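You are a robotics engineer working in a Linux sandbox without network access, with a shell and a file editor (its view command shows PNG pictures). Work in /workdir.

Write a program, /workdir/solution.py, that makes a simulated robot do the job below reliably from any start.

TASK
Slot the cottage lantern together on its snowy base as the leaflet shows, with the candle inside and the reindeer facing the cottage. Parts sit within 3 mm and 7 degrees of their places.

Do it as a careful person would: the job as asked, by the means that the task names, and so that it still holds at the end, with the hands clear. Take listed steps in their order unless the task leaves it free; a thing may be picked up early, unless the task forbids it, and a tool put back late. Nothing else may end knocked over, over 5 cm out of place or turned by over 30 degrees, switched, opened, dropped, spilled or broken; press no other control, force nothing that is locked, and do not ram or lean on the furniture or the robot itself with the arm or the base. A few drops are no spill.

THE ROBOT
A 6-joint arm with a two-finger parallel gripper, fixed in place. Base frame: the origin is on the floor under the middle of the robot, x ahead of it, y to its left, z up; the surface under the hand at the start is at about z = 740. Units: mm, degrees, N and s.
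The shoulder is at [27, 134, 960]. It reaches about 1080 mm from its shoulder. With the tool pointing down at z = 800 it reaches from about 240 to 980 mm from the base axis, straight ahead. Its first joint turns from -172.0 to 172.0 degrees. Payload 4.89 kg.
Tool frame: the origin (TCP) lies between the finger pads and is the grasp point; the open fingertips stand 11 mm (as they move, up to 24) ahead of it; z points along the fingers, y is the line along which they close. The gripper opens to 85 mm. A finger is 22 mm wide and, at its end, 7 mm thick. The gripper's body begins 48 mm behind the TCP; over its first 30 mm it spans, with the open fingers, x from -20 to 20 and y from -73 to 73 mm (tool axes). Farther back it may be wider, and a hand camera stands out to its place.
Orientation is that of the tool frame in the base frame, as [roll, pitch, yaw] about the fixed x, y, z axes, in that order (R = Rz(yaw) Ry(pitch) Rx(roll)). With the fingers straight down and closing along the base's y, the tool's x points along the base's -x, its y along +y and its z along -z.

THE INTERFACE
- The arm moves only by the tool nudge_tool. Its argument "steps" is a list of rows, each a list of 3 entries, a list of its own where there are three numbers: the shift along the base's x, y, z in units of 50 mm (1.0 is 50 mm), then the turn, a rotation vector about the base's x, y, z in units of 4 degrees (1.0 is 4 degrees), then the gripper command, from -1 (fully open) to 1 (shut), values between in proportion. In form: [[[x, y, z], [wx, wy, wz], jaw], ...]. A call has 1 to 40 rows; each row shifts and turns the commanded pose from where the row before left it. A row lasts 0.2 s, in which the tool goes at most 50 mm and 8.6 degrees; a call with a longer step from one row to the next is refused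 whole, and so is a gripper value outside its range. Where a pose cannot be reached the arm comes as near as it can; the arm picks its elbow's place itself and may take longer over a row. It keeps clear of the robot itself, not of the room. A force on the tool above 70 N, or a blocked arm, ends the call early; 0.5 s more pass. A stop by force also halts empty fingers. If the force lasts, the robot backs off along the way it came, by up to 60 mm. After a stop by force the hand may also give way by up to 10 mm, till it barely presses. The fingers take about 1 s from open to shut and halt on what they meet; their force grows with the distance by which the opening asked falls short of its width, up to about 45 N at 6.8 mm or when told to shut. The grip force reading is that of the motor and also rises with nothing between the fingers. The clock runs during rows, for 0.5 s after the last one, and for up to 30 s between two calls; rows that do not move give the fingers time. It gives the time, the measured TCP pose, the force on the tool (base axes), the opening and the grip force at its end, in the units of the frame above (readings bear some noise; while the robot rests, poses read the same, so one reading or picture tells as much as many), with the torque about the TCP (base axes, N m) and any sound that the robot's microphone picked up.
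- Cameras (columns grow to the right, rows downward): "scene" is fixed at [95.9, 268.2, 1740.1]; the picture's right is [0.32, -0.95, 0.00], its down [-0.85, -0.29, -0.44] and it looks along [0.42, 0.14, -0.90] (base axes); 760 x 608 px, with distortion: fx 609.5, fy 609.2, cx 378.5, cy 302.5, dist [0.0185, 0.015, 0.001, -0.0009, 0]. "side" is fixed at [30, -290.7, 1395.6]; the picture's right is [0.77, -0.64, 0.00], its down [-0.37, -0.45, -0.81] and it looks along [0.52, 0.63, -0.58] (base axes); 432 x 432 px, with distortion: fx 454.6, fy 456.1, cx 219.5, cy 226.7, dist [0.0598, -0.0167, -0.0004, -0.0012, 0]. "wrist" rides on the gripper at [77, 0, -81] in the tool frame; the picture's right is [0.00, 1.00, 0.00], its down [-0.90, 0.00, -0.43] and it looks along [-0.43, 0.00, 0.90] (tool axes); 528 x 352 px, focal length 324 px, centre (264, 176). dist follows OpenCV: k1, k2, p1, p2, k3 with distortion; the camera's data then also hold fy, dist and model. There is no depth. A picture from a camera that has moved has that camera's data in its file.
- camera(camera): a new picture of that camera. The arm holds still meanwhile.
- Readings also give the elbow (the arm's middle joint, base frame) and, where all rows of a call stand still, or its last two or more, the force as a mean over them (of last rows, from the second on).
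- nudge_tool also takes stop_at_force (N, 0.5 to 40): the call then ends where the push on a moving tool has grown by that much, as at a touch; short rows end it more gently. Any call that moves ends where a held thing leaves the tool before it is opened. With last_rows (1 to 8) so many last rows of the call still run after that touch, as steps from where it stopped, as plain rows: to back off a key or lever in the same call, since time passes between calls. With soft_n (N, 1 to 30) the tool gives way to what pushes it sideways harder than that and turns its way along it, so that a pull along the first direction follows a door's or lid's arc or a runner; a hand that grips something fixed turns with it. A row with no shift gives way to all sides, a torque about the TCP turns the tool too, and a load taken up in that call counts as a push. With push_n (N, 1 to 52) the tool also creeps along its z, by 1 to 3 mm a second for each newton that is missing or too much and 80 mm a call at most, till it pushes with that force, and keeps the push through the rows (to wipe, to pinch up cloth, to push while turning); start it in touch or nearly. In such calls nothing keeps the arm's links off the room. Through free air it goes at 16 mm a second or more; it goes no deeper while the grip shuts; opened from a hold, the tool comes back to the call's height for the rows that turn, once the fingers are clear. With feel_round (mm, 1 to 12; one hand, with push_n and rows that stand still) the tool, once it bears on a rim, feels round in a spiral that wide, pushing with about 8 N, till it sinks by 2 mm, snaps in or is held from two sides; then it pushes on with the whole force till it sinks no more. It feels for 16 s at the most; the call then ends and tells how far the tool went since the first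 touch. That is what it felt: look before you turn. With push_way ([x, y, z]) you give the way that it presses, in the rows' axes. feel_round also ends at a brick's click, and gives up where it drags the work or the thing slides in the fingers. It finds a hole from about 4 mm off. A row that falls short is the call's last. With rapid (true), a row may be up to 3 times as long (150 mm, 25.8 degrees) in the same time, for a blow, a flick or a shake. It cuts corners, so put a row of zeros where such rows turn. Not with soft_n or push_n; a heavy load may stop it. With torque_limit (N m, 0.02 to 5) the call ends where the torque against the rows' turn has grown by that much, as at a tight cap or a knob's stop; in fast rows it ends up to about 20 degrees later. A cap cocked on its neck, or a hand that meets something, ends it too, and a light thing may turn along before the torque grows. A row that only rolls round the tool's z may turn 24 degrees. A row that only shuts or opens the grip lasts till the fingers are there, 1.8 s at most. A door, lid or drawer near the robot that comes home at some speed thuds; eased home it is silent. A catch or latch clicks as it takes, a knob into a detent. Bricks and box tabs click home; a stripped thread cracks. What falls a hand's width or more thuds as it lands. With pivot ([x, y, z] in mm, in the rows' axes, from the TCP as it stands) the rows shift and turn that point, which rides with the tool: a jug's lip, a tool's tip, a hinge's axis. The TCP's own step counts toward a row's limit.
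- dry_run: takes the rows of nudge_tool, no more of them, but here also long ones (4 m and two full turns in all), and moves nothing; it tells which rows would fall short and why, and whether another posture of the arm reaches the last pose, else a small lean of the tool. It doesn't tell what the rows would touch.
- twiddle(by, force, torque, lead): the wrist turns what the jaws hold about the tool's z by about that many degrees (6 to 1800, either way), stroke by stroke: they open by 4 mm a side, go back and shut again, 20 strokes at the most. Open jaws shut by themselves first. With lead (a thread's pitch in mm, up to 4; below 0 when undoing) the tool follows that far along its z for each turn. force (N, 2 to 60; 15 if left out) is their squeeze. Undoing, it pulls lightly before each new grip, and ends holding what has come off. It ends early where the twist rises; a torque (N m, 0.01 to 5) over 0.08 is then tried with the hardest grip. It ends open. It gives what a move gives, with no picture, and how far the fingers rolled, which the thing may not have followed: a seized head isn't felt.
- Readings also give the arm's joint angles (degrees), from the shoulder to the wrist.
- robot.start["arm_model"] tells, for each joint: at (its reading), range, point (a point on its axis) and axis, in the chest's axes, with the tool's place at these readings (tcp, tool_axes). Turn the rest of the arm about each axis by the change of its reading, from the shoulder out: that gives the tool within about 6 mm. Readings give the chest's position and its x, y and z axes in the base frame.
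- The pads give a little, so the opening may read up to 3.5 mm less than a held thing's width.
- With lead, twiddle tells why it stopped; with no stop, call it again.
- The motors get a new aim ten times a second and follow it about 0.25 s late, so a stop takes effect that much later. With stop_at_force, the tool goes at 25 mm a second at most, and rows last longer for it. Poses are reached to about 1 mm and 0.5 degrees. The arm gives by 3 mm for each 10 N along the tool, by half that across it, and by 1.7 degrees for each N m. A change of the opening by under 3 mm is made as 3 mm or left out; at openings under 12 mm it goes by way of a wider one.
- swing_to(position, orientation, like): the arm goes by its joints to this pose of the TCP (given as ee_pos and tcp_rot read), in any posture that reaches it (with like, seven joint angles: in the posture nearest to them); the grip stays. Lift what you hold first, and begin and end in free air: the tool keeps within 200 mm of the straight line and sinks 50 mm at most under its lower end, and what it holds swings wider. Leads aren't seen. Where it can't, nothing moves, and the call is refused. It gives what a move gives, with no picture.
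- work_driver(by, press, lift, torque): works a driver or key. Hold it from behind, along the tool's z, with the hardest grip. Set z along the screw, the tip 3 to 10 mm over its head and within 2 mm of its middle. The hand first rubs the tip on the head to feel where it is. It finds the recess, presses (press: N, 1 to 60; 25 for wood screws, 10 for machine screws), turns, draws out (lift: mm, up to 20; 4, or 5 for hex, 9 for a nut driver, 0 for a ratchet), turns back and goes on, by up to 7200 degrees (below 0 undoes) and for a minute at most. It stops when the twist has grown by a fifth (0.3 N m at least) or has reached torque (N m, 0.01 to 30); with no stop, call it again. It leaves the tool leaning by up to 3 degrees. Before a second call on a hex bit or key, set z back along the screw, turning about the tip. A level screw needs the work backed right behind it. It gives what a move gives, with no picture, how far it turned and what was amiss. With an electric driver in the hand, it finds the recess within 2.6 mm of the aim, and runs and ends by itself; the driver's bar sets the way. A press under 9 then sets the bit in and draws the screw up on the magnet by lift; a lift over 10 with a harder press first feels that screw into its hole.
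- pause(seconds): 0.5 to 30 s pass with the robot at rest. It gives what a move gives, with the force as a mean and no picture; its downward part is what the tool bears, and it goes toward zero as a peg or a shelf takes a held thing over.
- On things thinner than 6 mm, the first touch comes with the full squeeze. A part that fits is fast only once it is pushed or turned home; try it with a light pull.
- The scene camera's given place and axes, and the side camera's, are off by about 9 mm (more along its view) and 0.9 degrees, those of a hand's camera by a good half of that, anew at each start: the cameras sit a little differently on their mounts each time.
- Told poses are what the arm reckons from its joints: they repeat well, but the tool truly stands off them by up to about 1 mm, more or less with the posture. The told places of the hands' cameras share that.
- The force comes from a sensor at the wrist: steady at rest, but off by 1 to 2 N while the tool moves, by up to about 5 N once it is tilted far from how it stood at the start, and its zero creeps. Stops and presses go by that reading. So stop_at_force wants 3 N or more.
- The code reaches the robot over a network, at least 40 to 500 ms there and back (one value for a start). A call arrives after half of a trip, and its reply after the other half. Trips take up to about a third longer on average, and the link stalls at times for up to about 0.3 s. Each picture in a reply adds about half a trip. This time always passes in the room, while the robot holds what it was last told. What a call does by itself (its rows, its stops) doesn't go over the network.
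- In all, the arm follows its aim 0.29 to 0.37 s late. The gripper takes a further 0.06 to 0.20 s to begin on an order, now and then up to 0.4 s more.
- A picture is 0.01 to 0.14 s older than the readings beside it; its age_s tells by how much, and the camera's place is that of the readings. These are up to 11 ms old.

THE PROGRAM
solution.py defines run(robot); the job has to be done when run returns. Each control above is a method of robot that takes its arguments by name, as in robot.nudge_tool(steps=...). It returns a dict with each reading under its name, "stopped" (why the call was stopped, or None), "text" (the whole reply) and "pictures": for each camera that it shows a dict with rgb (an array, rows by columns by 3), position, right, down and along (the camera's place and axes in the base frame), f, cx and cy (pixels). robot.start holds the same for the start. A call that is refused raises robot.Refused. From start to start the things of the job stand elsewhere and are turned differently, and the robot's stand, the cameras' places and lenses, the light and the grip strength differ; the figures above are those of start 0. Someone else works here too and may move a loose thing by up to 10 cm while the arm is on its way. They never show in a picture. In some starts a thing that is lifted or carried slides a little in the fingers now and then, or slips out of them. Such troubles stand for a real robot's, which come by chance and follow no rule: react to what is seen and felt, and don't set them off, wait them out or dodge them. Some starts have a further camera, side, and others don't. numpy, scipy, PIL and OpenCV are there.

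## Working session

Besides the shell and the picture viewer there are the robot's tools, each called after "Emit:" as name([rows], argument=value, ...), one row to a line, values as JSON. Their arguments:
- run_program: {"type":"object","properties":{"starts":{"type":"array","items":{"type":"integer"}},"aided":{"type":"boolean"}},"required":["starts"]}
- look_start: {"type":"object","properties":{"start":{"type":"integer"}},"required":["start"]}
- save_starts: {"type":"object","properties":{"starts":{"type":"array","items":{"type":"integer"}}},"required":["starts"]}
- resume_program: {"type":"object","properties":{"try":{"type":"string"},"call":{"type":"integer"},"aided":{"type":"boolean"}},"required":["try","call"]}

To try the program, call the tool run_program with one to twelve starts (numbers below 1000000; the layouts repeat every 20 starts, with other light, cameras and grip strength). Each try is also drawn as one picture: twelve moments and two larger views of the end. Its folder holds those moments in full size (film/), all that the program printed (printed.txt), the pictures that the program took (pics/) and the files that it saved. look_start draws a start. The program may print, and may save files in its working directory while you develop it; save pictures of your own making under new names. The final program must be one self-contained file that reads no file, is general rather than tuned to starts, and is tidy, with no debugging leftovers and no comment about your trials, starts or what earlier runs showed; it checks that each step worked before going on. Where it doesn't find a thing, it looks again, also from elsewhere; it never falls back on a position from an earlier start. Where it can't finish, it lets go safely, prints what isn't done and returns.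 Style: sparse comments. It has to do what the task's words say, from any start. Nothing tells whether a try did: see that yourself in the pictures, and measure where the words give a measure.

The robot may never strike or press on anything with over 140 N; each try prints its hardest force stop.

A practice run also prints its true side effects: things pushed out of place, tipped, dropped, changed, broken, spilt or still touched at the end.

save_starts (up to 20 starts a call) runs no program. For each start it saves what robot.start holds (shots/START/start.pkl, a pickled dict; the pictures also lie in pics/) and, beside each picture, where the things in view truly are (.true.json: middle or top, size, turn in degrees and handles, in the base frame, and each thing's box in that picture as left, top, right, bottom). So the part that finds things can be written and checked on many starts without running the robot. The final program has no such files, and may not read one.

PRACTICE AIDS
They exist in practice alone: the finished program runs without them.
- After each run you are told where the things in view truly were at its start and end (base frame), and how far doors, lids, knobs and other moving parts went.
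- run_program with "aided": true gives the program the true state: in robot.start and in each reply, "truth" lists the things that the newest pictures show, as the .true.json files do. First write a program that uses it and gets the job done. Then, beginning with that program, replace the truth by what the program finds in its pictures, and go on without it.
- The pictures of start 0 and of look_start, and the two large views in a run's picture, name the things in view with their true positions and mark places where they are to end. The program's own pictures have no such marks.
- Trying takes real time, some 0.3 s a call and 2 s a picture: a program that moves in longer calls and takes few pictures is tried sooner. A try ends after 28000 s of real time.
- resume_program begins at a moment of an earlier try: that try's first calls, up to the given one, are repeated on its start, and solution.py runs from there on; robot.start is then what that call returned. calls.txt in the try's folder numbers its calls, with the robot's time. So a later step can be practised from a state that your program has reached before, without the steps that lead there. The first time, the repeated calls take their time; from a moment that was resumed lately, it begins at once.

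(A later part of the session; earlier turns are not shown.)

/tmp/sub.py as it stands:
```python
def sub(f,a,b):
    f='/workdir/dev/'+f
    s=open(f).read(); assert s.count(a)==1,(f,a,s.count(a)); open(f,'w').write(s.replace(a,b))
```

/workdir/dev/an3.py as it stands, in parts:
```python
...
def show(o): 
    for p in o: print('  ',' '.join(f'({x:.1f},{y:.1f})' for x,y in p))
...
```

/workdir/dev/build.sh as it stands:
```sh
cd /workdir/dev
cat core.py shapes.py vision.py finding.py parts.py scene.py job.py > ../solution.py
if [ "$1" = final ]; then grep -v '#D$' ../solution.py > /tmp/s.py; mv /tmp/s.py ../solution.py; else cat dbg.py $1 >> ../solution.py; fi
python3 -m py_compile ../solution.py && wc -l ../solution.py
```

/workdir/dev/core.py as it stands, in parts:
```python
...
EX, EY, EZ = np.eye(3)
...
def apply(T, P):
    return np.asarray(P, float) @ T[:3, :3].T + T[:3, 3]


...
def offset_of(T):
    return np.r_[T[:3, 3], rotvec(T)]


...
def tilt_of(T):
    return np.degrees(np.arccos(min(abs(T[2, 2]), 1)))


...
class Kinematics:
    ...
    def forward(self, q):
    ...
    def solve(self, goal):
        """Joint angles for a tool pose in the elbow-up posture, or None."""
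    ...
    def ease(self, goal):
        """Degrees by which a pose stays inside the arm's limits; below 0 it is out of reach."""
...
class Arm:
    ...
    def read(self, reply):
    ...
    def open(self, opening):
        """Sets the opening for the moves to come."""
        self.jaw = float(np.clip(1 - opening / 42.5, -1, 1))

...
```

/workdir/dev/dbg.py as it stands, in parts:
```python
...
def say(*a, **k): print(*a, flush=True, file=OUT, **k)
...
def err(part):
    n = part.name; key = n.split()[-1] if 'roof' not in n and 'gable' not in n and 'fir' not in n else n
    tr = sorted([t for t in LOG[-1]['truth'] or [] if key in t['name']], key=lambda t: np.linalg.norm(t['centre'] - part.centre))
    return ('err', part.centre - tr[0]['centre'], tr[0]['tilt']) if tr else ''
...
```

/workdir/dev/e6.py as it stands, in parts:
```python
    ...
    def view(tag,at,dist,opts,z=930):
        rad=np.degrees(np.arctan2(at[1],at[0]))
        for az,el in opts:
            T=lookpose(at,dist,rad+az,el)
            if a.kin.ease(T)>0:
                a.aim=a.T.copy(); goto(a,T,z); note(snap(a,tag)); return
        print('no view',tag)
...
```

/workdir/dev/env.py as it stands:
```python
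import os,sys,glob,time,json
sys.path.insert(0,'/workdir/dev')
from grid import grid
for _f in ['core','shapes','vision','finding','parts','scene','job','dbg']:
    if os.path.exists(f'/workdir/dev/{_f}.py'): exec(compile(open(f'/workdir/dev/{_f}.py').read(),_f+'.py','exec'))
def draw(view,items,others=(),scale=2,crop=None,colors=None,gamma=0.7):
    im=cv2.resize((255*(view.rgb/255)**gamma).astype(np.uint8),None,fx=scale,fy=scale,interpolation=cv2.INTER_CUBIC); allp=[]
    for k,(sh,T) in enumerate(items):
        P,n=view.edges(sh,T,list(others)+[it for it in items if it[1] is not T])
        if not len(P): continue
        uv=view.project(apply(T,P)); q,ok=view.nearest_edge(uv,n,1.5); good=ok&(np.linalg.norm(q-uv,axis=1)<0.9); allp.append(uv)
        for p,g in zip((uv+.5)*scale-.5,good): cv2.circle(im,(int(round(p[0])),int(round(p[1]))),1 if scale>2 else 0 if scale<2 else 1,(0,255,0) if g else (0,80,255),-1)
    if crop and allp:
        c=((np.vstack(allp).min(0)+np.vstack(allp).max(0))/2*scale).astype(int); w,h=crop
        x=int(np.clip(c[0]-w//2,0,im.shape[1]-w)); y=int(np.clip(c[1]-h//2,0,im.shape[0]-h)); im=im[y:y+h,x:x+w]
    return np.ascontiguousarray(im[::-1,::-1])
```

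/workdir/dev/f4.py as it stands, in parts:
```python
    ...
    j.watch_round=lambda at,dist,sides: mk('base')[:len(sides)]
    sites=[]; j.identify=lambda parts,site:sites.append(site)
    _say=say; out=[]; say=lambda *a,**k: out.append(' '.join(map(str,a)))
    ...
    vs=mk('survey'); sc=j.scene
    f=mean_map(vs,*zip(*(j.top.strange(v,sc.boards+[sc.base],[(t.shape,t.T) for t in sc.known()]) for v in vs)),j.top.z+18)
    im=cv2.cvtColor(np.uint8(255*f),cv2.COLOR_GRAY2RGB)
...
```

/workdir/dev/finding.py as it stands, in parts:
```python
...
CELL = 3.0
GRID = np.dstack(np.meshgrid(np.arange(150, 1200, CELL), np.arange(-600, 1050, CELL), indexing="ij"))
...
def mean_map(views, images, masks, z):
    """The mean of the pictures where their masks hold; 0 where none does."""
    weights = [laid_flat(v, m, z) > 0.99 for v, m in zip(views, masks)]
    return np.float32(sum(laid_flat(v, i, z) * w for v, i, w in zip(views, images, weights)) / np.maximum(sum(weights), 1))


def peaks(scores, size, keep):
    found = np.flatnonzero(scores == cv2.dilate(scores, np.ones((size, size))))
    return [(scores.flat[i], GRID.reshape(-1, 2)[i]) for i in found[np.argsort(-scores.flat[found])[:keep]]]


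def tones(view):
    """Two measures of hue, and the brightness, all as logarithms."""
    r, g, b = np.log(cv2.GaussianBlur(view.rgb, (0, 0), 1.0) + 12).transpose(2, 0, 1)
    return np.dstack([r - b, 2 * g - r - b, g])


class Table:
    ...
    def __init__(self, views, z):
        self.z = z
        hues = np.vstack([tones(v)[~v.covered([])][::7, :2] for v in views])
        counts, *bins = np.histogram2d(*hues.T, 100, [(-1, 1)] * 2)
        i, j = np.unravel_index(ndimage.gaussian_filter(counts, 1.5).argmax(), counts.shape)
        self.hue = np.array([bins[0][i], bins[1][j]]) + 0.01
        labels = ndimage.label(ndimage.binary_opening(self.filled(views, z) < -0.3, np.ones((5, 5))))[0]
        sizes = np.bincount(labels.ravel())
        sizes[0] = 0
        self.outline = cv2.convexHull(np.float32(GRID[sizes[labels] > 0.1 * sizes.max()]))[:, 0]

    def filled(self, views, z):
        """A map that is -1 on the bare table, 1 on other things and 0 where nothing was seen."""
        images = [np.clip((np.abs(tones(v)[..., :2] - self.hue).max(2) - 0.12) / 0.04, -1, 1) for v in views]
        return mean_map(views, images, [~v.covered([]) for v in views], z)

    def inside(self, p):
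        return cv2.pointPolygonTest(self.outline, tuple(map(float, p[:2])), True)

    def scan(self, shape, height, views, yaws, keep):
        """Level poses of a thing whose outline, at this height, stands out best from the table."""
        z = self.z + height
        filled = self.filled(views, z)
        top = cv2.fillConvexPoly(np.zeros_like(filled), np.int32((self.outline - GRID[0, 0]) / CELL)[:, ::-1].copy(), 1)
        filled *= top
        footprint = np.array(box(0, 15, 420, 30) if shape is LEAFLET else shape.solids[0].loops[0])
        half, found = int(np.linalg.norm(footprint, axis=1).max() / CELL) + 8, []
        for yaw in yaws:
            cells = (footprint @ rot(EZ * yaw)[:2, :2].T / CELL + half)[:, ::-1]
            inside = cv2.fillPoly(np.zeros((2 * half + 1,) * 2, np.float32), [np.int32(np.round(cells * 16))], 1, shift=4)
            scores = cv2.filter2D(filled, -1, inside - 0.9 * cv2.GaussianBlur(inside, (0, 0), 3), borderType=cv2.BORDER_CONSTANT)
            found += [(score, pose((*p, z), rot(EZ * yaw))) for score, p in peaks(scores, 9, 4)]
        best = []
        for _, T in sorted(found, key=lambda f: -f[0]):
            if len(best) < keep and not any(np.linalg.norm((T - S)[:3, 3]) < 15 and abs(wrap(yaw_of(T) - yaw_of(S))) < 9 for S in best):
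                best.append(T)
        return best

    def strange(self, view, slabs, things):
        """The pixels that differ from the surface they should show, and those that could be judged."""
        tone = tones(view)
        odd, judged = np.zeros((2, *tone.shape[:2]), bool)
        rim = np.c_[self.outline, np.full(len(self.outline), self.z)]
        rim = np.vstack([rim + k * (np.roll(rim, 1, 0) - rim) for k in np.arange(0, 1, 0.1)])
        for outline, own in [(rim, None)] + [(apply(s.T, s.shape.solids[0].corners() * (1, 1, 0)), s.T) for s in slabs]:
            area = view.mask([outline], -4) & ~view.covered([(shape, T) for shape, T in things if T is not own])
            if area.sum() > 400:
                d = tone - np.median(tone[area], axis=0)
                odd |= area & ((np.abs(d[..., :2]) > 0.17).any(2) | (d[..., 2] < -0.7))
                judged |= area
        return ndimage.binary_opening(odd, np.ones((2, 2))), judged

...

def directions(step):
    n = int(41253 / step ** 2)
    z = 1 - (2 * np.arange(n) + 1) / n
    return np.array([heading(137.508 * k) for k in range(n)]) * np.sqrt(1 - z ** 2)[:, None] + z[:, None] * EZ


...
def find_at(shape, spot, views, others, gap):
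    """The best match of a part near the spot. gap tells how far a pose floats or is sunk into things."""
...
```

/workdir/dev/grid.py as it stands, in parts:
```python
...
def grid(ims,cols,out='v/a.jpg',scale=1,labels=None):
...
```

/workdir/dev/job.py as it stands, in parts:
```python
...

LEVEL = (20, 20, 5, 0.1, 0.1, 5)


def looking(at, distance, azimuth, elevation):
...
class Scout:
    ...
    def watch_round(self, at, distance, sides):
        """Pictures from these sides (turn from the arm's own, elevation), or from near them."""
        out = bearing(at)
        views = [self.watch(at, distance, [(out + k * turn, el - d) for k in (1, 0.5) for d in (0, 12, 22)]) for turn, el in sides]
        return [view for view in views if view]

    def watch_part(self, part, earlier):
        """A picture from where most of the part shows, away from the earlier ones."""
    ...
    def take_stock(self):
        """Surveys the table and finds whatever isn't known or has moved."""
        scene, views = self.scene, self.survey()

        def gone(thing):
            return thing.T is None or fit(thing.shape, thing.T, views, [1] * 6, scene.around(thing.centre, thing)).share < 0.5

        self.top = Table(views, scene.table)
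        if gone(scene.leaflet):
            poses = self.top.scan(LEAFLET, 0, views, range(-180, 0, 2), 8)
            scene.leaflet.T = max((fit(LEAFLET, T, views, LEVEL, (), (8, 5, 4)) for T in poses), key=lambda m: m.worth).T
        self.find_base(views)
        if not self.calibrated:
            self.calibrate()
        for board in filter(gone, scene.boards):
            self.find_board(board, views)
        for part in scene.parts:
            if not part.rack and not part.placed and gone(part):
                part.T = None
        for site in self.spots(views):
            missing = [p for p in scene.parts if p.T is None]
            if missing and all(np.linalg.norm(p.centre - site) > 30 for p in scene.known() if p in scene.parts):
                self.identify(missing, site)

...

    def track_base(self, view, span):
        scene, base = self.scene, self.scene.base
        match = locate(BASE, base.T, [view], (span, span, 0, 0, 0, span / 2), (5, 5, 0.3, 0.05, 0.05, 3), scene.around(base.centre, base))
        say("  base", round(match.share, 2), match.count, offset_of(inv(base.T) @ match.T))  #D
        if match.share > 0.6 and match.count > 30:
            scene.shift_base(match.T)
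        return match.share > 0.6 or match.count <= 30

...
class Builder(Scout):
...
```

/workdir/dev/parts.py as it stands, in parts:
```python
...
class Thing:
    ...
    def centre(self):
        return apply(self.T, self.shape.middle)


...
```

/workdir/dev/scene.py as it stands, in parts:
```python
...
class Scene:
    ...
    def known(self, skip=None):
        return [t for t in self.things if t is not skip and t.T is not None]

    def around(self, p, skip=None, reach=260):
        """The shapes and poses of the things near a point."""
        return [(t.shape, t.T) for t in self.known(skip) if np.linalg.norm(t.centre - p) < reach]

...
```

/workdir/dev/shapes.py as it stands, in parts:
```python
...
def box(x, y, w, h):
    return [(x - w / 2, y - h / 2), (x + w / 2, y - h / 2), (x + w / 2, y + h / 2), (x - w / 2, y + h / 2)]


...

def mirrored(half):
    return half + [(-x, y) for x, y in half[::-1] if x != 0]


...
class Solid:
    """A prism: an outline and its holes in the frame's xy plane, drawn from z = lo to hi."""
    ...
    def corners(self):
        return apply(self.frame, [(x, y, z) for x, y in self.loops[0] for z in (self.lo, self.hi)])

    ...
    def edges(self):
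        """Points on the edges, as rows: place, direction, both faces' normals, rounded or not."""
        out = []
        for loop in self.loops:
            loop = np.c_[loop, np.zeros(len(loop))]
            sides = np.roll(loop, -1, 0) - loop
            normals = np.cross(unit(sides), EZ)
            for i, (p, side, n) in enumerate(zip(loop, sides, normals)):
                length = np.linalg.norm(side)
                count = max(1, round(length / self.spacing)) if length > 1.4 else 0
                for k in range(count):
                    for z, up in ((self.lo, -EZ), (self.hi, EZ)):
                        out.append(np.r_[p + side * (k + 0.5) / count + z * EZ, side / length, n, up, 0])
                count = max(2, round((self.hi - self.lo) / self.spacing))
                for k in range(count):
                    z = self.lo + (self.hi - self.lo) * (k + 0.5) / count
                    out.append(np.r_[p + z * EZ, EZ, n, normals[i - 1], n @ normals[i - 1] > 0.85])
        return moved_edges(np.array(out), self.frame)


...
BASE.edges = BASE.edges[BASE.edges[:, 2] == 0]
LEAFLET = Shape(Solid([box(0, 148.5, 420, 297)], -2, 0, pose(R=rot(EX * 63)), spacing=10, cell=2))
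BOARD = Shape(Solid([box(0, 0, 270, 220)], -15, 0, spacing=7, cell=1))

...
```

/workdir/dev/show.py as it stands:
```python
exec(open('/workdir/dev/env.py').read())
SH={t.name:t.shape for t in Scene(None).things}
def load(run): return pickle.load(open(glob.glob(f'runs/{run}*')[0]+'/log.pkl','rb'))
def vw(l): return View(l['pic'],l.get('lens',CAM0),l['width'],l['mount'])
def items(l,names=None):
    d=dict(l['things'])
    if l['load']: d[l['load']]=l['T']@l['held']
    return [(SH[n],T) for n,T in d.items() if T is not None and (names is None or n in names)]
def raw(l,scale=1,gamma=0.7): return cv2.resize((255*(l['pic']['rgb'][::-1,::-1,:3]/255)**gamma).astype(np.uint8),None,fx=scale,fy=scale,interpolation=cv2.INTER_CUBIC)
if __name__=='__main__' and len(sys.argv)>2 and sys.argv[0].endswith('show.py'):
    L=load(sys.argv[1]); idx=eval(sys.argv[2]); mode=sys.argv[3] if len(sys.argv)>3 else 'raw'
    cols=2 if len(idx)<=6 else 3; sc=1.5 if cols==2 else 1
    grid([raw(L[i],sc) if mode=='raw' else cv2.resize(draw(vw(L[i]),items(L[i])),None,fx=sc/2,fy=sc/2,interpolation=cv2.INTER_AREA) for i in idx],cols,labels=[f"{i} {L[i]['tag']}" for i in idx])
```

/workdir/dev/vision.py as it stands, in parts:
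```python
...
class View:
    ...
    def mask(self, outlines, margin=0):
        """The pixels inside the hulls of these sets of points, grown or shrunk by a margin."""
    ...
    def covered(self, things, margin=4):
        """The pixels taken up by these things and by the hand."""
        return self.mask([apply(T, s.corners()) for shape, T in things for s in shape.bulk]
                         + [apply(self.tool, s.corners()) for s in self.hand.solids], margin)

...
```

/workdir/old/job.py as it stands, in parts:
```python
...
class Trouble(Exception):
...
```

View /workdir/v/f4_0.jpg

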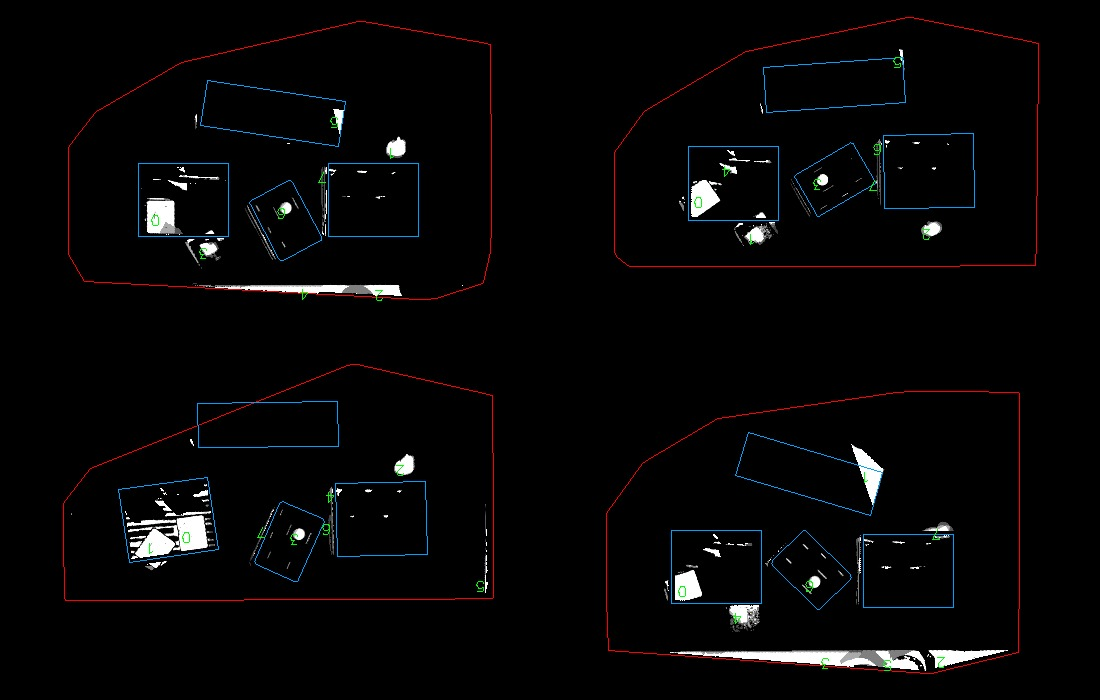

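```bash
cd /workdir; python3 - <<'E'
exec(open('/tmp/sub.py').read())
sub('shapes.py','''def mirrored(half):''','''def divided(loop, n):
    loop = np.array(loop, float)
    return np.array([a + (b - a) * k / n for a, b in zip(loop, np.roll(loop, -1, 0)) for k in range(n)])


def mirrored(half):''')
sub('shapes.py','Solid([box(0, 148.5, 420, 297)], -2, 0,','Solid([divided(box(0, 148.5, 420, 297), 6)], -2, 0,')
sub('shapes.py','Solid([box(0, 0, 270, 220)], -15','Solid([divided(box(0, 0, 270, 220), 4)], -15')
sub('shapes.py','''            for i, (p, side, n) in enumerate(zip(loop, sides, normals)):
                length''','''            for i, (p, side, n) in enumerate(zip(loop, sides, normals)):
                length''')
sub('shapes.py','''                count = max(2, round((self.hi - self.lo) / self.spacing))
''','''                count = max(2, round((self.hi - self.lo) / self.spacing)) if n @ normals[i - 1] < 0.9999 else 0
''')
s=open('dev/finding.py').read()
i=s.index('        labels = ndimage.label'); k=s.index('    def filled')
s=s[:i]+'''        labels = ndimage.label(ndimage.binary_opening(self.filled(views, z) < -0.3, np.ones((13, 13))))[0]
        sizes = np.bincount(labels.ravel())
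        sizes[0] = 0
        self.outline = cv2.convexHull(np.float32(GRID[sizes[labels] > 0.2 * sizes.max()]))[:, 0]
        cells = np.int32((self.outline - GRID[0, 0]) / CELL)[:, ::-1].copy()
        self.inside = CELL * ndimage.distance_transform_edt(cv2.fillConvexPoly(np.zeros(labels.shape), cells, 1))

'''+s[k:]
i=s.index('    def inside'); k=s.index('    def scan')
s=s[:i]+s[k:]
i=s.index('        filled = self.filled(views, z)\n        top'); k=s.index('        footprint =')
s=s[:i]+'        filled = self.filled(views, z) * (self.inside > 0)\n'+s[k:]
i=s.index('    def strange'); k=s.index('def directions')
s=s[:i]+'''    def strange(self, view, surfaces, things):
        """The pixels that differ from the surface they should show, and those that could be judged."""
        tone = tones(view)
        odd, judged = np.zeros((2, *tone.shape[:2]), bool)
        for slabs in [[]] + surfaces:
            outlines = [apply(s.T, s.shape.solids[0].corners() * (1, 1, 0)) for s in slabs]
            area = view.mask(outlines or [divided(np.insert(self.outline, 2, self.z, 1), 10)], -4)
            area &= ~view.covered([(t.shape, t.T) for t in things if t not in slabs])
            if area.sum() > 400:
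                d = tone - np.median(tone[area], axis=0)
                odd |= area & ((np.abs(d[..., :2]) > 0.17).any(2) | (d[..., 2] < -0.7))
                judged |= area
        return ndimage.binary_opening(odd, np.ones((3, 3))), judged

    def spots(self, views, surfaces, things):
        """Places where something unknown lies, the plainest first."""
        share = mean_map(views, *zip(*(self.strange(v, surfaces, things) for v in views)), self.z + 18)
        share = cv2.GaussianBlur(share * np.float32(np.clip(self.inside / 40 - 0.5, 0, 1)), (0, 0), 22 / CELL)
        return [np.r_[p, self.z + 8] for s, p in peaks(share, 21, 12) if s > 0.015]


'''+s[k:]
open('dev/finding.py','w').write(s)
s=open('dev/job.py').read()
i=s.index('        for site in self.spots(views):'); k=s.index('    def track_base')
s=s[:i]+'''        for spot in self.top.spots(views, [scene.boards, [scene.base]], scene.known()):
            missing = [p for p in scene.parts if p.T is None]
            if missing and all(p.T is None or np.linalg.norm(p.centre - spot) > 30 for p in scene.parts):
                self.identify(missing, spot, self.watch_round(spot, 270, SIDES))

    def identify(self, parts, spot, views):
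        """Notes which of the parts, if any, rests at the spot."""
        scene = self.scene
        matches = [find_at(p.shape, spot, views, scene.around(spot), functools.partial(scene.gap, p)) for p in parts]
        match, part = max(zip(matches, parts), key=lambda o: o[0].worth)
        say("  spot", spot, *["%s %.2f/%d" % (p.name, m.share, m.count) for m, p in zip(matches, parts)])  #D
        if match.share > 0.68 and match.worth > 3:
            part.T = match.T
            say("  found", part.name, offset_of(part.T), round(tilt_of(part.T)), err(part))  #D

    def search(self, part):
        """Looks for a part round the place where it was last, also up on the cottage, then all over the table."""
        scene = self.scene
        if part.T is not None:
            site, part.T = np.r_[part.centre[:2], scene.table + 8], None
            views = self.watch_round(site, 300, SIDES)
            spots = self.top.spots(views, [scene.boards, [scene.base]], scene.known()) if views else []
            for spot in [p for p in spots if np.linalg.norm(p - site) < 130][:3] + [site + h * EZ for h in (0, 45, 85)]:
                if part.T is None:
                    self.identify([part], spot, views)
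        if part.T is None:
            self.take_stock()
        if part.T is None:
            raise Trouble("it wasn't found")

'''+s[k:]
s=s.replace('LEVEL = (20, 20, 5, 0.1, 0.1, 5)\n','LEVEL = (20, 20, 5, 0.1, 0.1, 5)\nSIDES = ((-55, 62), (0, 80), (55, 62))\n')
open('dev/job.py','w').write(s)
s=open('dev/f4.py').read()
s=s.replace("lambda parts,site:","lambda parts,site,views:").replace("sc.boards+[sc.base],[(t.shape,t.T) for t in sc.known()]","[sc.boards,[sc.base]],sc.known()")
open('dev/f4.py','w').write(s)
E
export OMP_NUM_THREADS=1 OPENBLAS_NUM_THREADS=1; (python3 dev/f4.py 0 > /tmp/o0 2>&1 & python3 dev/f4.py 1 > /tmp/o1 2>&1; wait); cat /tmp/o0 /tmp/o1 | cut -c1-150; bash dev/build.sh
```

```text
start21 10 ['  close 0.99 400']
   base [-0.6 -0.4] -0.0;   leaflet [-23.8  -1.7] 0.3;   wall board [-0.6 -0.1] 0.0;   garden board [-0.8 -0.8] 0.0;   door gable [-0.6 -0.2] 0.0;   w
   [(4, 'dor'), (12, 'bat'), (8, 'chi'), (195, 'bat'), (268, 'chi'), (119, 'dor'), (196, 'dor'), (429, 'bat'), (235, 'bat'), (177, 'chi'), (310, 'dor'
start23 10 ['  close 1.0 400']
   base [0.2 0.1] 0.2;   leaflet [-18.3   1.3] 0.1;   wall board [-0.5  0.4] 0.0;   garden board [ 0.2 -0.4] -0.2;   door gable [-0.6  0.4] 0.0;   win
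   [(12, 'dor'), (6, 'chi'), (5, 'bat'), (255, 'chi'), (137, 'dor'), (211, 'chi'), (526, 'bat'), (295, 'bat'), (215, 'bat'), (261, 'bat'), (182, 'bat'
start27 10 ['  close 0.95 386']
   base [ 0.  -0.3] 0.1;   leaflet [-29.8  -0.4] 0.5;   wall board [-0.9 -0.4] 0.1;   garden board [ 0.9 -1.1] -0.4;   door gable [-0.7 -0.4] 0.1;   w
   [(2, 'chi'), (12, 'dor'), (8, 'bat'), (322, 'chi'), (231, 'bat'), (294, 'bat'), (228, 'chi'), (141, 'bat'), (173, 'bat')]
start30 10 ['  close 0.99 390']
   base [ 0.2 -0.7] 0.0;   leaflet [-30.   5.] -0.4;   wall board [-0.6 -0.3] -0.0;   garden board [-0.1 -0.8] 0.0;   door gable [-0.6 -0.3] -0.0;   w
   [(14, 'dor'), (280, 'bat'), (13, 'chi'), (239, 'chi'), (13, 'bat'), (144, 'dor'), (215, 'chi'), (259, 'bat'), (244, 'bat'), (127, 'bat'), (127, 'ba
start22 10 ['  close 1.0 388']
   base [-0.3 -0. ] -0.3;   leaflet [-30.1  -2.1] -0.8;   wall board [-0.1  0.8] -0.4;   garden board [0.6 0.7] 0.0;   door gable [-0.5  0.9] -0.4;   
   [(17, 'dor'), (2, 'chi'), (9, 'bat'), (236, 'bat'), (261, 'chi'), (154, 'dor'), (208, 'chi'), (202, 'bat'), (245, 'bat'), (153, 'bat')]
start24 11 ['  close 1.0 400']
   base [-1.6 -0.2] -0.1;   leaflet [-27.6  -5.3] 0.2;   wall board [-1.9  0.4] -0.2;   garden board [-1.5 -0.5] -0.1;   door gable [-1.8  0.1] -0.2; 
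   [(454, 'bat'), (12, 'dor'), (19, 'chi'), (1, 'bat'), (189, 'chi'), (134, 'dor'), (251, 'bat'), (251, 'bat')]
start29 10 ['  close 1.0 400']
   base [0.2 0.9] 0.4;   leaflet [-21.    9.4] 0.2;   wall board [0.7 0.7] -0.5;   garden board [-0.   0.4] 0.5;   door gable [0.4 0.8] -0.5;   window
   [(3, 'chi'), (400, 'bat'), (18, 'dor'), (9, 'bat'), (218, 'chi'), (151, 'dor'), (218, 'chi'), (399, 'dor'), (207, 'bat')]
start32 10 ['  close 1.0 400']
   base [ 1.1 -0.1] 0.0;   leaflet [-25.6   3. ] 0.1;   wall board [1.1 0.5] 0.0;   garden board [0.8 0.4] 0.4;   door gable [1.1 0.5] 0.0;   window g
   [(8, 'dor'), (12, 'chi'), (404, 'bat'), (6, 'bat'), (222, 'chi'), (176, 'chi'), (162, 'chi'), (244, 'bat'), (270, 'bat'), (344, 'chi'), (233, 'bat'
1549 ../solution.py
```

Emit:
run_program(starts=[1,8,9,11], aided=true)

```text
start 1: the program ran to its end; ended at 3114 s after 1080 calls; force stops 0; side effects: none; picture: runs/014_start1/film.png
truly, at the start (base frame, mm): snowy base middle [539.0, 193.0, 748.0], turned -152.0 degrees; battery candle middle [764.0, -147.0, 758.0], turned -89.0 degrees; door gable middle [682.0, 435.0, 796.0], turned -90.0 degrees; window gable middle [682.0, 565.0, 796.0], turned -90.0 degrees; side wall middle [630.0, 565.0, 772.0], turned -90.0 degrees; side wall middle [630.0, 435.0, 772.0], turned -90.0 degrees; dormer roof middle [548.0, 566.0, 766.0], turned -90.0 degrees; chimney roof middle [445.0, 425.0, 766.0], turned 118.0 degrees; tabbed fir half middle [670.0, 18.0, 787.0], turned -90.0 degrees; pointed fir half middle [670.0, -70.0, 789.0], turned -90.0 degrees; reindeer middle [670.0, -155.0, 783.0], turned -90.0 degrees; picket fence middle [600.0, -20.0, 764.0], turned -90.0 degrees; picket fence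 middle [600.0, -120.0, 764.0], turned -90.0 degrees; garden board middle [600.0, -70.0, 747.0], turned -90.0 degrees; cottage lantern leaflet middle [884.0, 233.0, 873.0], turned -99.0 degrees
truly, at the end (base frame, mm): snowy base middle [539.0, 193.0, 748.0], turned -152.0 degrees; battery candle middle [576.0, 192.0, 770.0], turned 19.0 degrees; door gable middle [561.0, 221.0, 797.0], turned 28.0 degrees; window gable middle [591.0, 164.0, 797.0], turned -152.0 degrees; side wall middle [543.0, 175.0, 785.0], turned -62.0 degrees; side wall middle [610.0, 210.0, 786.0], turned -62.0 degrees; dormer roof middle [611.0, 210.0, 832.0], turned -152.0 degrees; chimney roof middle [539.0, 173.0, 837.0], turned -152.0 degrees; tabbed fir half middle [494.0, 137.0, 789.0], turned -152.0 degrees; pointed fir half middle [561.0, 24.0, 801.0], turned 9.0 degrees; reindeer middle [670.0, -155.0, 783.0], turned -90.0 degrees; picket fence middle [600.0, -20.0, 764.0], turned -90.0 degrees; picket fence middle [600.0, -120.0, 764.0], turned -90.0 degrees; garden board middle [600.0, -70.0, 747.0], turned -90.0 degrees
pointed fir half: it slipped out of the fingers
pointed fir half: it wasn't found
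pointed fir half: it wasn't found
pointed fir half: it wasn't found
pointed fir half: it wasn't found
pointed fir half: it wasn't found
pointed fir half: it wasn't found
pointed fir half: it wasn't found
pointed fir half: it wasn't found
pointed fir half: it wasn't found
Stopped: the pointed fir half isn't in its place. Not in place: pointed fir half, reindeer, left fence, right fence.
placed 8 clock 3104

start 8: the program ran to its end; ended at 1020 s after 385 calls; force stops 0; side effects: none; picture: runs/014_start8/film.png
truly, at the start (base frame, mm): snowy base middle [698.0, 165.0, 748.0], turned 107.0 degrees; battery candle middle [735.0, -166.0, 781.0], turned -9.0 degrees; door gable middle [764.0, 388.0, 796.0], turned -92.0 degrees; window gable middle [768.0, 517.0, 796.0], turned -92.0 degrees; side wall middle [716.0, 519.0, 772.0], turned -92.0 degrees; side wall middle [712.0, 389.0, 772.0], turned -92.0 degrees; dormer roof middle [612.0, 530.0, 766.0], turned -103.0 degrees; chimney roof middle [630.0, 391.0, 772.0], turned -92.0 degrees; tabbed fir half middle [788.0, -46.0, 787.0], turned -100.0 degrees; pointed fir half middle [773.0, -133.0, 789.0], turned -100.0 degrees; reindeer middle [759.0, -217.0, 783.0], turned -100.0 degrees; picket fence middle [713.0, -72.0, 764.0], turned -100.0 degrees; picket fence middle [696.0, -171.0, 764.0], turned -100.0 degrees; garden board middle [704.0, -121.0, 747.0], turned -100.0 degrees
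truly, at the end (base frame, mm): snowy base middle [698.0, 165.0, 748.0], turned 107.0 degrees; battery candle middle [691.0, 129.0, 770.0], turned 97.0 degrees; door gable middle [721.0, 138.0, 797.0], turned -74.0 degrees; window gable middle [659.0, 120.0, 797.0], turned 106.0 degrees; side wall middle [679.0, 165.0, 785.0], turned 17.0 degrees; side wall middle [701.0, 93.0, 785.0], turned 17.0 degrees; dormer roof middle [701.0, 92.0, 832.0], turned 107.0 degrees; chimney roof middle [678.0, 169.0, 837.0], turned 107.0 degrees; tabbed fir half middle [652.0, 221.0, 788.0], turned 107.0 degrees; pointed fir half middle [652.0, 221.0, 802.0], turned -163.0 degrees; reindeer middle [718.0, 232.0, 784.0], turned 107.0 degrees; picket fence middle [772.0, 114.0, 765.0], turned -73.0 degrees; picket fence middle [751.0, 185.0, 765.0], turned -73.0 degrees; garden board middle [704.0, -121.0, 747.0], turned -100.0 degrees; cottage lantern leaflet middle [1018.0, 244.0, 873.0], turned -73.0 degrees; wall board middle [684.0, 455.0, 747.0], turned -92.0 degrees
door gable: it slipped out of the fingers
placed 12 clock 1016

start 9: the program ran to its end; ended at 851 s after 374 calls; force stops 0; side effects: none; picture: runs/014_start9/film.png
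truly, at the start (base frame, mm): snowy base middle [463.0, 347.0, 748.0], turned -81.0 degrees; battery candle middle [507.0, 19.0, 781.0], turned -85.0 degrees; door gable middle [636.0, 594.0, 796.0], turned -88.0 degrees; window gable middle [633.0, 724.0, 796.0], turned -88.0 degrees; side wall middle [581.0, 723.0, 772.0], turned -88.0 degrees; side wall middle [584.0, 593.0, 772.0], turned -88.0 degrees; dormer roof middle [462.0, 752.0, 766.0], turned -139.0 degrees; chimney roof middle [400.0, 585.0, 765.0], turned -5.0 degrees; tabbed fir half middle [648.0, 140.0, 787.0], turned -95.0 degrees; pointed fir half middle [641.0, 52.0, 789.0], turned -95.0 degrees; reindeer middle [635.0, -33.0, 783.0], turned -95.0 degrees; picket fence middle [576.0, 107.0, 764.0], turned -95.0 degrees; picket fence middle [568.0, 8.0, 764.0], turned -95.0 degrees; wall board middle [552.0, 657.0, 747.0], turned -88.0 degrees; garden board middle [572.0, 57.0, 747.0], turned -95.0 degrees; cottage lantern leaflet middle [876.0, 398.0, 873.0], turned -108.0 degrees
truly, at the end (base frame, mm): snowy base middle [464.0, 347.0, 748.0], turned -81.0 degrees; battery candle middle [476.0, 382.0, 770.0], turned 115.0 degrees; door gable middle [445.0, 377.0, 797.0], turned -80.0 degrees; window gable middle [508.0, 387.0, 797.0], turned -80.0 degrees; side wall middle [483.0, 344.0, 786.0], turned 9.0 degrees; side wall middle [470.0, 419.0, 786.0], turned 9.0 degrees; dormer roof middle [470.0, 420.0, 832.0], turned -81.0 degrees; chimney roof middle [484.0, 340.0, 837.0], turned -81.0 degrees; tabbed fir half middle [502.0, 286.0, 788.0], turned -81.0 degrees; pointed fir half middle [502.0, 286.0, 802.0], turned 9.0 degrees; reindeer middle [436.0, 283.0, 784.0], turned -80.0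 degrees; picket fence middle [397.0, 407.0, 765.0], turned 100.0 degrees; picket fence middle [409.0, 334.0, 765.0], turned -81.0 degrees; garden board middle [572.0, 57.0, 747.0], turned -95.0 degrees; cottage lantern leaflet middle [876.0, 398.0, 873.0], turned -108.0 degrees; wall board middle [553.0, 657.0, 747.0], turned -89.0 degrees
dormer roof: no grip reaches it
placed 12 clock 848

start 11: the program ran to its end; ended at 332 s after 169 calls; force stops 0; side effects: none; picture: runs/014_start11/film.png
truly, at the start (base frame, mm): snowy base middle [517.0, 319.0, 748.0], turned -22.0 degrees; battery candle middle [343.0, 16.0, 766.0], turned 3.0 degrees; door gable middle [585.0, 575.0, 796.0], turned -80.0 degrees; window gable middle [562.0, 703.0, 796.0], turned -80.0 degrees; side wall middle [511.0, 694.0, 772.0], turned -80.0 degrees; side wall middle [534.0, 566.0, 772.0], turned -80.0 degrees; dormer roof middle [390.0, 652.0, 766.0], turned -77.0 degrees; chimney roof middle [454.0, 550.0, 772.0], turned -80.0 degrees; tabbed fir half middle [589.0, 102.0, 787.0], turned -88.0 degrees; pointed fir half middle [592.0, 14.0, 789.0], turned -88.0 degrees; reindeer middle [595.0, -71.0, 783.0], turned -88.0 degrees; picket fence middle [520.0, 61.0, 764.0], turned -88.0 degrees; picket fence middle [524.0, -39.0, 764.0], turned -88.0 degrees; garden board middle [522.0, 11.0, 747.0], turned -88.0 degrees; cottage lantern leaflet middle [765.0, 359.0, 873.0], turned -91.0 degrees
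truly, at the end (base frame, mm): snowy base middle [517.0, 319.0, 748.0], turned -22.0 degrees; battery candle middle [343.0, 16.0, 766.0], turned 3.0 degrees; door gable middle [585.0, 575.0, 796.0], turned -80.0 degrees; window gable middle [562.0, 703.0, 796.0], turned -80.0 degrees; side wall middle [511.0, 694.0, 772.0], turned -80.0 degrees; side wall middle [534.0, 566.0, 772.0], turned -80.0 degrees; dormer roof middle [390.0, 652.0, 766.0], turned -77.0 degrees; chimney roof middle [454.0, 550.0, 772.0], turned -80.0 degrees; tabbed fir half middle [589.0, 102.0, 787.0], turned -88.0 degrees; pointed fir half middle [592.0, 14.0, 789.0], turned -88.0 degrees; reindeer middle [595.0, -71.0, 783.0], turned -88.0 degrees; picket fence middle [520.0, 61.0, 764.0], turned -88.0 degrees; picket fence middle [524.0, -39.0, 764.0], turned -88.0 degrees; garden board middle [522.0, 11.0, 747.0], turned -88.0 degrees
candle: the arm didn't get through
candle: the arm didn't get through
candle: the arm didn't get through
candle: the arm didn't get through
candle: the arm didn't get through
candle: the arm didn't get through
candle: the arm didn't get through
candle: the arm didn't get through
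candle: the arm didn't get through
candle: the arm didn't get through
candle: the arm didn't get through
candle: the arm didn't get through
candle: the arm didn't get through
candle: the arm didn't get through
Stopped: the candle isn't in its place. Not in place: candle, door gable, window gable, left wall, right wall, dormer roof, chimney roof, tabbed fir half, pointed fir half, reindeer, left fence, right fence.
placed 0 clock 331
```

```bash
cd /workdir; head -c 3000 runs/014_start11/log.txt | grep -v rack; tail -8 runs/014_start11/calls.txt | cut -c1-250; echo; sed -n '/^pointed fir half/,$p' runs/014_start1/log.txt | head -32 | cut -c1-200
```

```text
#0 4s #1 7s #2 10s #3 12s #4 15s #5 18s #6 21s base guess [510.9 323.6 751.7   0.4   0.2 -21.8] 14.9
#7 28s   close 0.97 400
#8 30s #9 34s #10 40s #11 45s #12 48s cal [np.float64(1.0), np.float64(1.0), np.float64(0.96), np.float64(0.99), np.float64(1.0)]
mount [-1.8 -1.5 -3.9 -0.6 -0.6 -0. ] base [516.2 319.7 756.    0.    0.  -22.2]
#13 59s #14 64s #15 67s   spot [453. 552. 748.] candle 0.00/0 dormer roof 0.74/926 chimney roof 0.94/854
  found chimney roof [452.9 550.1 759.    0.4   0.4 -79.7] 1 ('err', array([-1.1, -0. ,  0.5]), 0)
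#16 103s #17 107s #18 111s   spot [408. 657. 748.] candle 0.00/0 dormer roof 0.87/930
  found dormer roof [388.8 652.9 759.2  -0.    0.2 102.6] 0 ('err', array([-1.2,  0.9,  0.7]), 0)
#19 136s   spot [807. 162. 748.] candle 0.00/0
#20 144s #21 149s #22 153s   spot [342.  21. 748.] candle 0.94/273
  found candle [342.6  16.4 739.6   0.5   0.2 -79.2] 0 ('err', array([-0.5,  0.2, -0.4]), 0)

candle
TROUBLE candle the arm didn't get through
TROUBLE candle the arm didn't get through
TROUBLE candle the arm didn't get through
#23 176s #24 179s #25 183s #26 186s #27 190s #28 193s #29 196s base guess [516.2 319.8 756.2   0.1   0.  -22.1] 20.7
#30 202s   close 0.98 400
TROUBLE candle the arm didn't get through
TROUBLE candle the arm didn't get through
TROUBLE candle the arm didn't get through
#31 217s #32 221s #33 224s #34 226s #35 229s #36 232s #37 235s base guess [516.2 319.9 756.4   0.1   0.  -22.2] 18.3
#38 242s   close 0.96 400
TROUBLE candle the arm didn't get through
TROUBLE candle the arm didn't get through
TROUBLE candle the arm didn't get through
#39 258s #40 261s #41 264s #42 266s #43 269s #44 272s #45 275s base guess [516.1 320.  756.1   0.1  -0.1 -22.1] 18.6
#46 281s   close 0.96 400
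TROUBLE candle the arm didn't get through
TROUBLE candle the arm didn't get through
TROUBLE candle the arm didn't get through
#47 296s #48 299s #49 303s #50 306s #51 309s #52 313s #53 316s base guess [516.  319.8 756.2   0.1   0.  -22.1] 20.6
#54 323s   close 0.96 400
TROUBLE candle the arm didn't get through
TROUBLE candle the arm didn't get through
162 322.6 s camera
163 326.6 s nudge_tool
164 327.5 s nudge_tool
165 328.4 s nudge_tool
166 329.5 s nudge_tool
167 330.4 s nudge_tool
168 331.4 s nudge_tool
169 332.3 s nudge_tool

pointed fir half
#65 602s   sight 0.81 241 [ 0.1 -0.2  0.1 -0.5  0.2  1.5]
#66 608s   alone 0.92
  near [ 0.1  0.2  0.1  0.6 -0.2 -1. ] tilt 0 grip 4 False [18.   0.  66.4]
  grip 3.9 force [-0.5  0.7  0.3] err [ 0.3  0.1  0.2 -0.   0.4  0.1]
TROUBLE pointed fir half it slipped out of the fingers
#67 627s #68 633s #69 640s   spot [567.  39. 748.] pointed fir half 0.29/658
  spot [504. 162. 748.] pointed fir half 0.00/0
  spot [548.  43. 748.] pointed fir half 0.32/693
  spot [548.  43. 793.] pointed fir half 0.00/0
  spot [548.  43. 833.] pointed fir half 0.00/0
#70 674s #71 678s #72 682s #73 686s #74 690s #75 693s #76 697s base guess [ 539.4  192.3  756.2    0.1   -0.1 -152.1] 13.9
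#77 703s   close 0.99 217
#78 708s #79 712s #80 717s   spot [567.  33. 748.] pointed fir half 0.31/642
#81 732s   spot [903.  24. 748.] pointed fir half 0.45/210
#82 741s #83 745s #84 750s   spot [507. 165. 748.] pointed fir half 0.00/0
#85 766s #86 772s #87 776s   spot [558. 294. 748.] pointed fir half 0.41/578
#88 792s #89 798s #90 802s   spot [645. 375. 748.] pointed fir half 0.00/0
#91 819s #92 823s #93 827s   spot [678. 561. 748.] pointed fir half 0.00/0
TROUBLE pointed fir half it wasn't found
#94 844s #95 848s #96 852s #97 855s #98 860s #99 864s #100 869s base guess [ 539.2  192.3  756.5    0.1    0.  -152.1] 13.0
#101 876s   close 0.98 218
#102 882s #103 888s #104 892s   spot [567.  36. 748.] pointed fir half 0.34/687
#105 910s   spot [885.  24. 748.] pointed fir half 0.74/175
  found pointed fir half [ 925.9   61.6  765.2   31.2 -108.6  -61.8] 75 ('err', array([326. ,  59.2, -47.4]), 0)
#106 918s #107 926s   spot [885.  69. 748.] pointed fir half 0.58/137
  spot [887.   83.2 748. ] pointed fir half 0.80/106
  found pointed fir half [ 853.8   33.4  806.1 -127.3   17.4  -21.5] 53 ('err', array([309.8,  42. , -22.6]), 0)
#108 944s #109 947s #110 951s   spot [894.  63. 748.] pointed fir half 0.42/71
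  spot [870.8  66.  748. ] pointed fir half 0.59/133
  spot [870.8  66.  793. ] pointed fir half 0.00/0
  spot [870.8  66.  833. ] pointed fir half 0.25/604
```

```bash
cd /workdir; sed -n '/^door gable/,/^window gable/p' runs/014_start8/log.txt | cut -c1-200;  sed -n '/^dormer roof/,/^chimney roof/p' runs/014_start9/log.txt | cut -c1-200; grep final runs/014_start[89]/log.txt | cut -d: -f2; grep -h alone runs/014*/log.txt | awk '{printf "%s ", $NF}'
```

```text
door gable
#28 249s   sight 0.86 562 [-0.1 -0.2  0.4 -0.3 -0.   0. ]
#29 258s   alone 0.92
  near [ 0.1 -0.2  0.2 -0.2 -0.1 -0.4] tilt 0 grip 4 False [ 0.   0.  60.4]
  grip 3.5 force [-0.8  0.2  0.1] err [ 0.2  0.4  0.2 -0.2 -0.2 -0. ]
TROUBLE door gable it slipped out of the fingers
#30 276s #31 280s #32 286s   spot [759.  396.  747.8] door gable 0.90/1473
  found door gable [758.1 351.2 766.4  -0.2  -0.3 116.2] 0 ('err', array([-0.1,  0.1,  0.7]), 0)
#33 302s   sight 0.9 564 [ 0.1 -0.  -0.2  0.1  0.  -0. ]
#34 308s   alone 0.89
  near [-0.   0.   0.1 -0.1 -0.1  0. ] tilt 0 grip 4 False [ 0.   0.  60.4]
  grip 3.5 force [-1.  -0.1  2.1] err [-0.6  0.1 -0.5 -0.  -0.   0. ]
#35 321s   base 0.99 314 [-0.4 -0.  -0.   0.   0.   0. ]
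#36 327s   base 0.98 246 [ 0.1  0.3 -0.   0.  -0.  -0.1]
  seat (0, 0) [ 0.3 -0.3 19.8  0.3  0.   0. ] -> [ 0.4 -0.2 17.6  0.3  0.   0. ] F [-0.5 -0.2  0.4] True
  seat (0, 4) [ 0.2  4.1 34.   0.3  0.   0. ] -> [ 0.1  3.9 28.6  0.3  0.   0. ] F [-0.4  0.3  0.2] True
  seat (0, 0) [-0.5  0.1 44.5  0.3  0.   0. ] -> [-0.3 -0.5 17.7  0.3  0.   0. ] F [-0.5  0.4  0.2] True
#37 360s   base 0.96 285 [ 0.2 -0.3  0.2  0.  -0.   0. ]
  sight 0.86 503 [ 0.  -0.3  0.5 -0.  -0.1  0.1]

window gable
dormer roof
#48 409s   sight 0.64 242 [  8.4   2.   -4.1  -1.  -12.1   5.2]
TROUBLE dormer roof no grip reaches it
#49 413s   sight 0.27 196 [1.3 0.6 6.3 5.9 9.5 0. ]
#50 418s   sight 0.32 415 [ 6.9 -8.2  1.5 -1.5 11.3  4.5]
#51 425s #52 431s   spot [849.  270.  747.9] dormer roof 0.27/169
  spot [835.7 164.3 747.9] dormer roof 0.41/399
  spot [835.7 164.3 792.9] dormer roof 0.33/356
  spot [835.7 164.3 832.9] dormer roof 0.29/401
#53 459s #54 462s #55 467s #56 469s #57 472s #58 476s #59 479s base guess [463.8 347.3 755.4   0.1  -0.1 -80.6] 15.9
#60 486s   close 0.95 280
#61 490s   spot [852.  228.  747.9] dormer roof 0.69/210
#62 502s #63 506s #64 509s   spot [477.  741.  747.9] dormer roof 0.89/1005
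  found dormer roof [462.8 752.6 758.9  -0.   -0.1  41.3] 0 ('err', array([0.8, 0.6, 0.4]), 0)
#65 526s   sight 0.94 336 [-0.6 -0.2  0.5 -0.2 -0.1  0. ]
#66 531s   alone 0.96
  near [ 0.5  0.6 -0.6  0.2 -0.1  0. ] tilt 30 grip 24 False [-5.1  0.  28.5]
  grip 24.0 force [ 0.4  0.2 -1.4] err [-0.  -0.3  0.1  0.1 -0.1  0. ]
#67 542s   load 0.95 0.95 238 [-0.1  0.   0.  -0.   0.2  0.1]
  base 0.72 136 [1.5 0.5 0.1 0.  0.  0. ]
  tabs [[0.8, 32.29, 0.91], [0.72, -31.78, 0.96]]
#68 544s   load 0.92 0.92 238 [-0.  0.  0.  0.  0.  0.]
  miss 0.56 510 [-0.28, 0.49, -0.39] 0
#69 546s   load 0.92 0.92 238 [-0.  0. -0. -0. -0. -0.]
  miss 0.58 515 [0.28, -0.44, 0.25] -0.8583544111409712
#70 548s   load 0.94 0.94 238 [ 0. -0. -0.  0.  0.  0.]
  miss 0.61 520 [0.4, -0.19, 0.05] -0.08181795290266936
  seat 0 [-0.4 -0.5  0.8 -0.  -0.3 -0.2] F [-1.5  6.9  8.6] False
#71 563s   base 0.94 192 [-1.2 -0.2  0.  -0.   0.  -0. ]
  sight 0.93 306 [ 0.9 -0.1  0.7 -0.1 -0.3 -0.1]

chimney roof
  final candle 0.8 15 [-0.5  0.  -0.2]
  final door gable 0.54 194 [-0.5 -0.2  0.8]
  final window gable 0.65 463 [0.1 0.3 0.5]
  final left wall 0.75 87 [-0.2  0.1  0.2]
  final right wall 0.74 132 [-0.4  0.8 -0. ]
  final dormer roof 0.88 673 [0.2 0.2 0.5]
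  final chimney roof 0.83 761 [-0.   0.3  0.3]
  final tabbed fir half 0.76 421 [0.2 0.5 0.3]
  final pointed fir half 0.72 578 [ 0.3 -0.4  0.7]
  final reindeer 0.79 656 [-0. -0.  0.]
  final left fence 0.85 430 [-0.  -0.1  0. ]
  final right fence 0.82 210 [-0.2 -0.2 -0.4]
  final candle 0.93 15 [-0.5 -0.2 -0.5]
  final door gable 0.63 586 [-0.2 -0.  -0.1]
  final window gable 0.45 152 [-0.4  0.4  0.8]
  final left wall 0.73 154 [-1.   2.3 -0.1]
  final right wall 0.7 227 [ 0.6 -0.5  0.1]
  final dormer roof 0.82 700 [ 0.3 -0.7  0.2]
  final chimney roof 0.85 833 [0.  1.1 0.3]
  final tabbed fir half 0.61 478 [-0.2  0.   0.1]
  final pointed fir half 0.75 592 [-0.   0.1  0.3]
  final reindeer 0.76 780 [ 0.4  0.2 -0.2]
  final left fence 0.82 535 [-0.1 -0.2  0. ]
  final right fence 0.87 596 [ 0.1 -0.1 -0.3]
0.96 0.73 0.8 0.79 0.94 0.96 0.94 0.91 0.92 0.92 0.92 0.89 0.91 0.96 0.95 0.95 0.93 0.97 0.81 0.82 0.92 0.91 0.92 0.74 0.72 0.67 0.75 0.96 0.89 0.83 0.62 0.79 0.86 0.9 
```

```bash
cd /workdir; python3 - <<'E'
exec(open('/workdir/dev/show.py').read())
L=load('014_start1/'); L9=load('014_start9')
grid([raw(L[67]),raw(L[68]),raw(L[69]),draw(vw(L[105]),items(L[106]),scale=1),raw(L[106]),draw(vw(L9[48]),items(L9[48]),scale=1)],3)
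start=pickle.load(open('shots/11/start.pkl','rb'))
class R: pass
R.start=start
j=Builder(R); L=load('014_start11')
for t in j.scene.things: t.T=L[-1]['things'][t.name]
def go(T): print(offset_of(T)[:3],T[:3,2]*10,j.arm.kin.solve(T),j.arm.kin.ease(T),j.arm.kin.forward(j.arm.kin.solve(T))[1])
j.go=go; j.look=lambda:1
j.watch_part(j.scene.parts[0],[])
print(j.arm.kin.range)
E
```

```text
Traceback (most recent call last):
  File "<stdin>", line 2, in <module>
  File "<string>", line 3, in load
NotADirectoryError: [Errno 20] Not a directory: 'runs/014_start1/log.txt/log.pkl'
```

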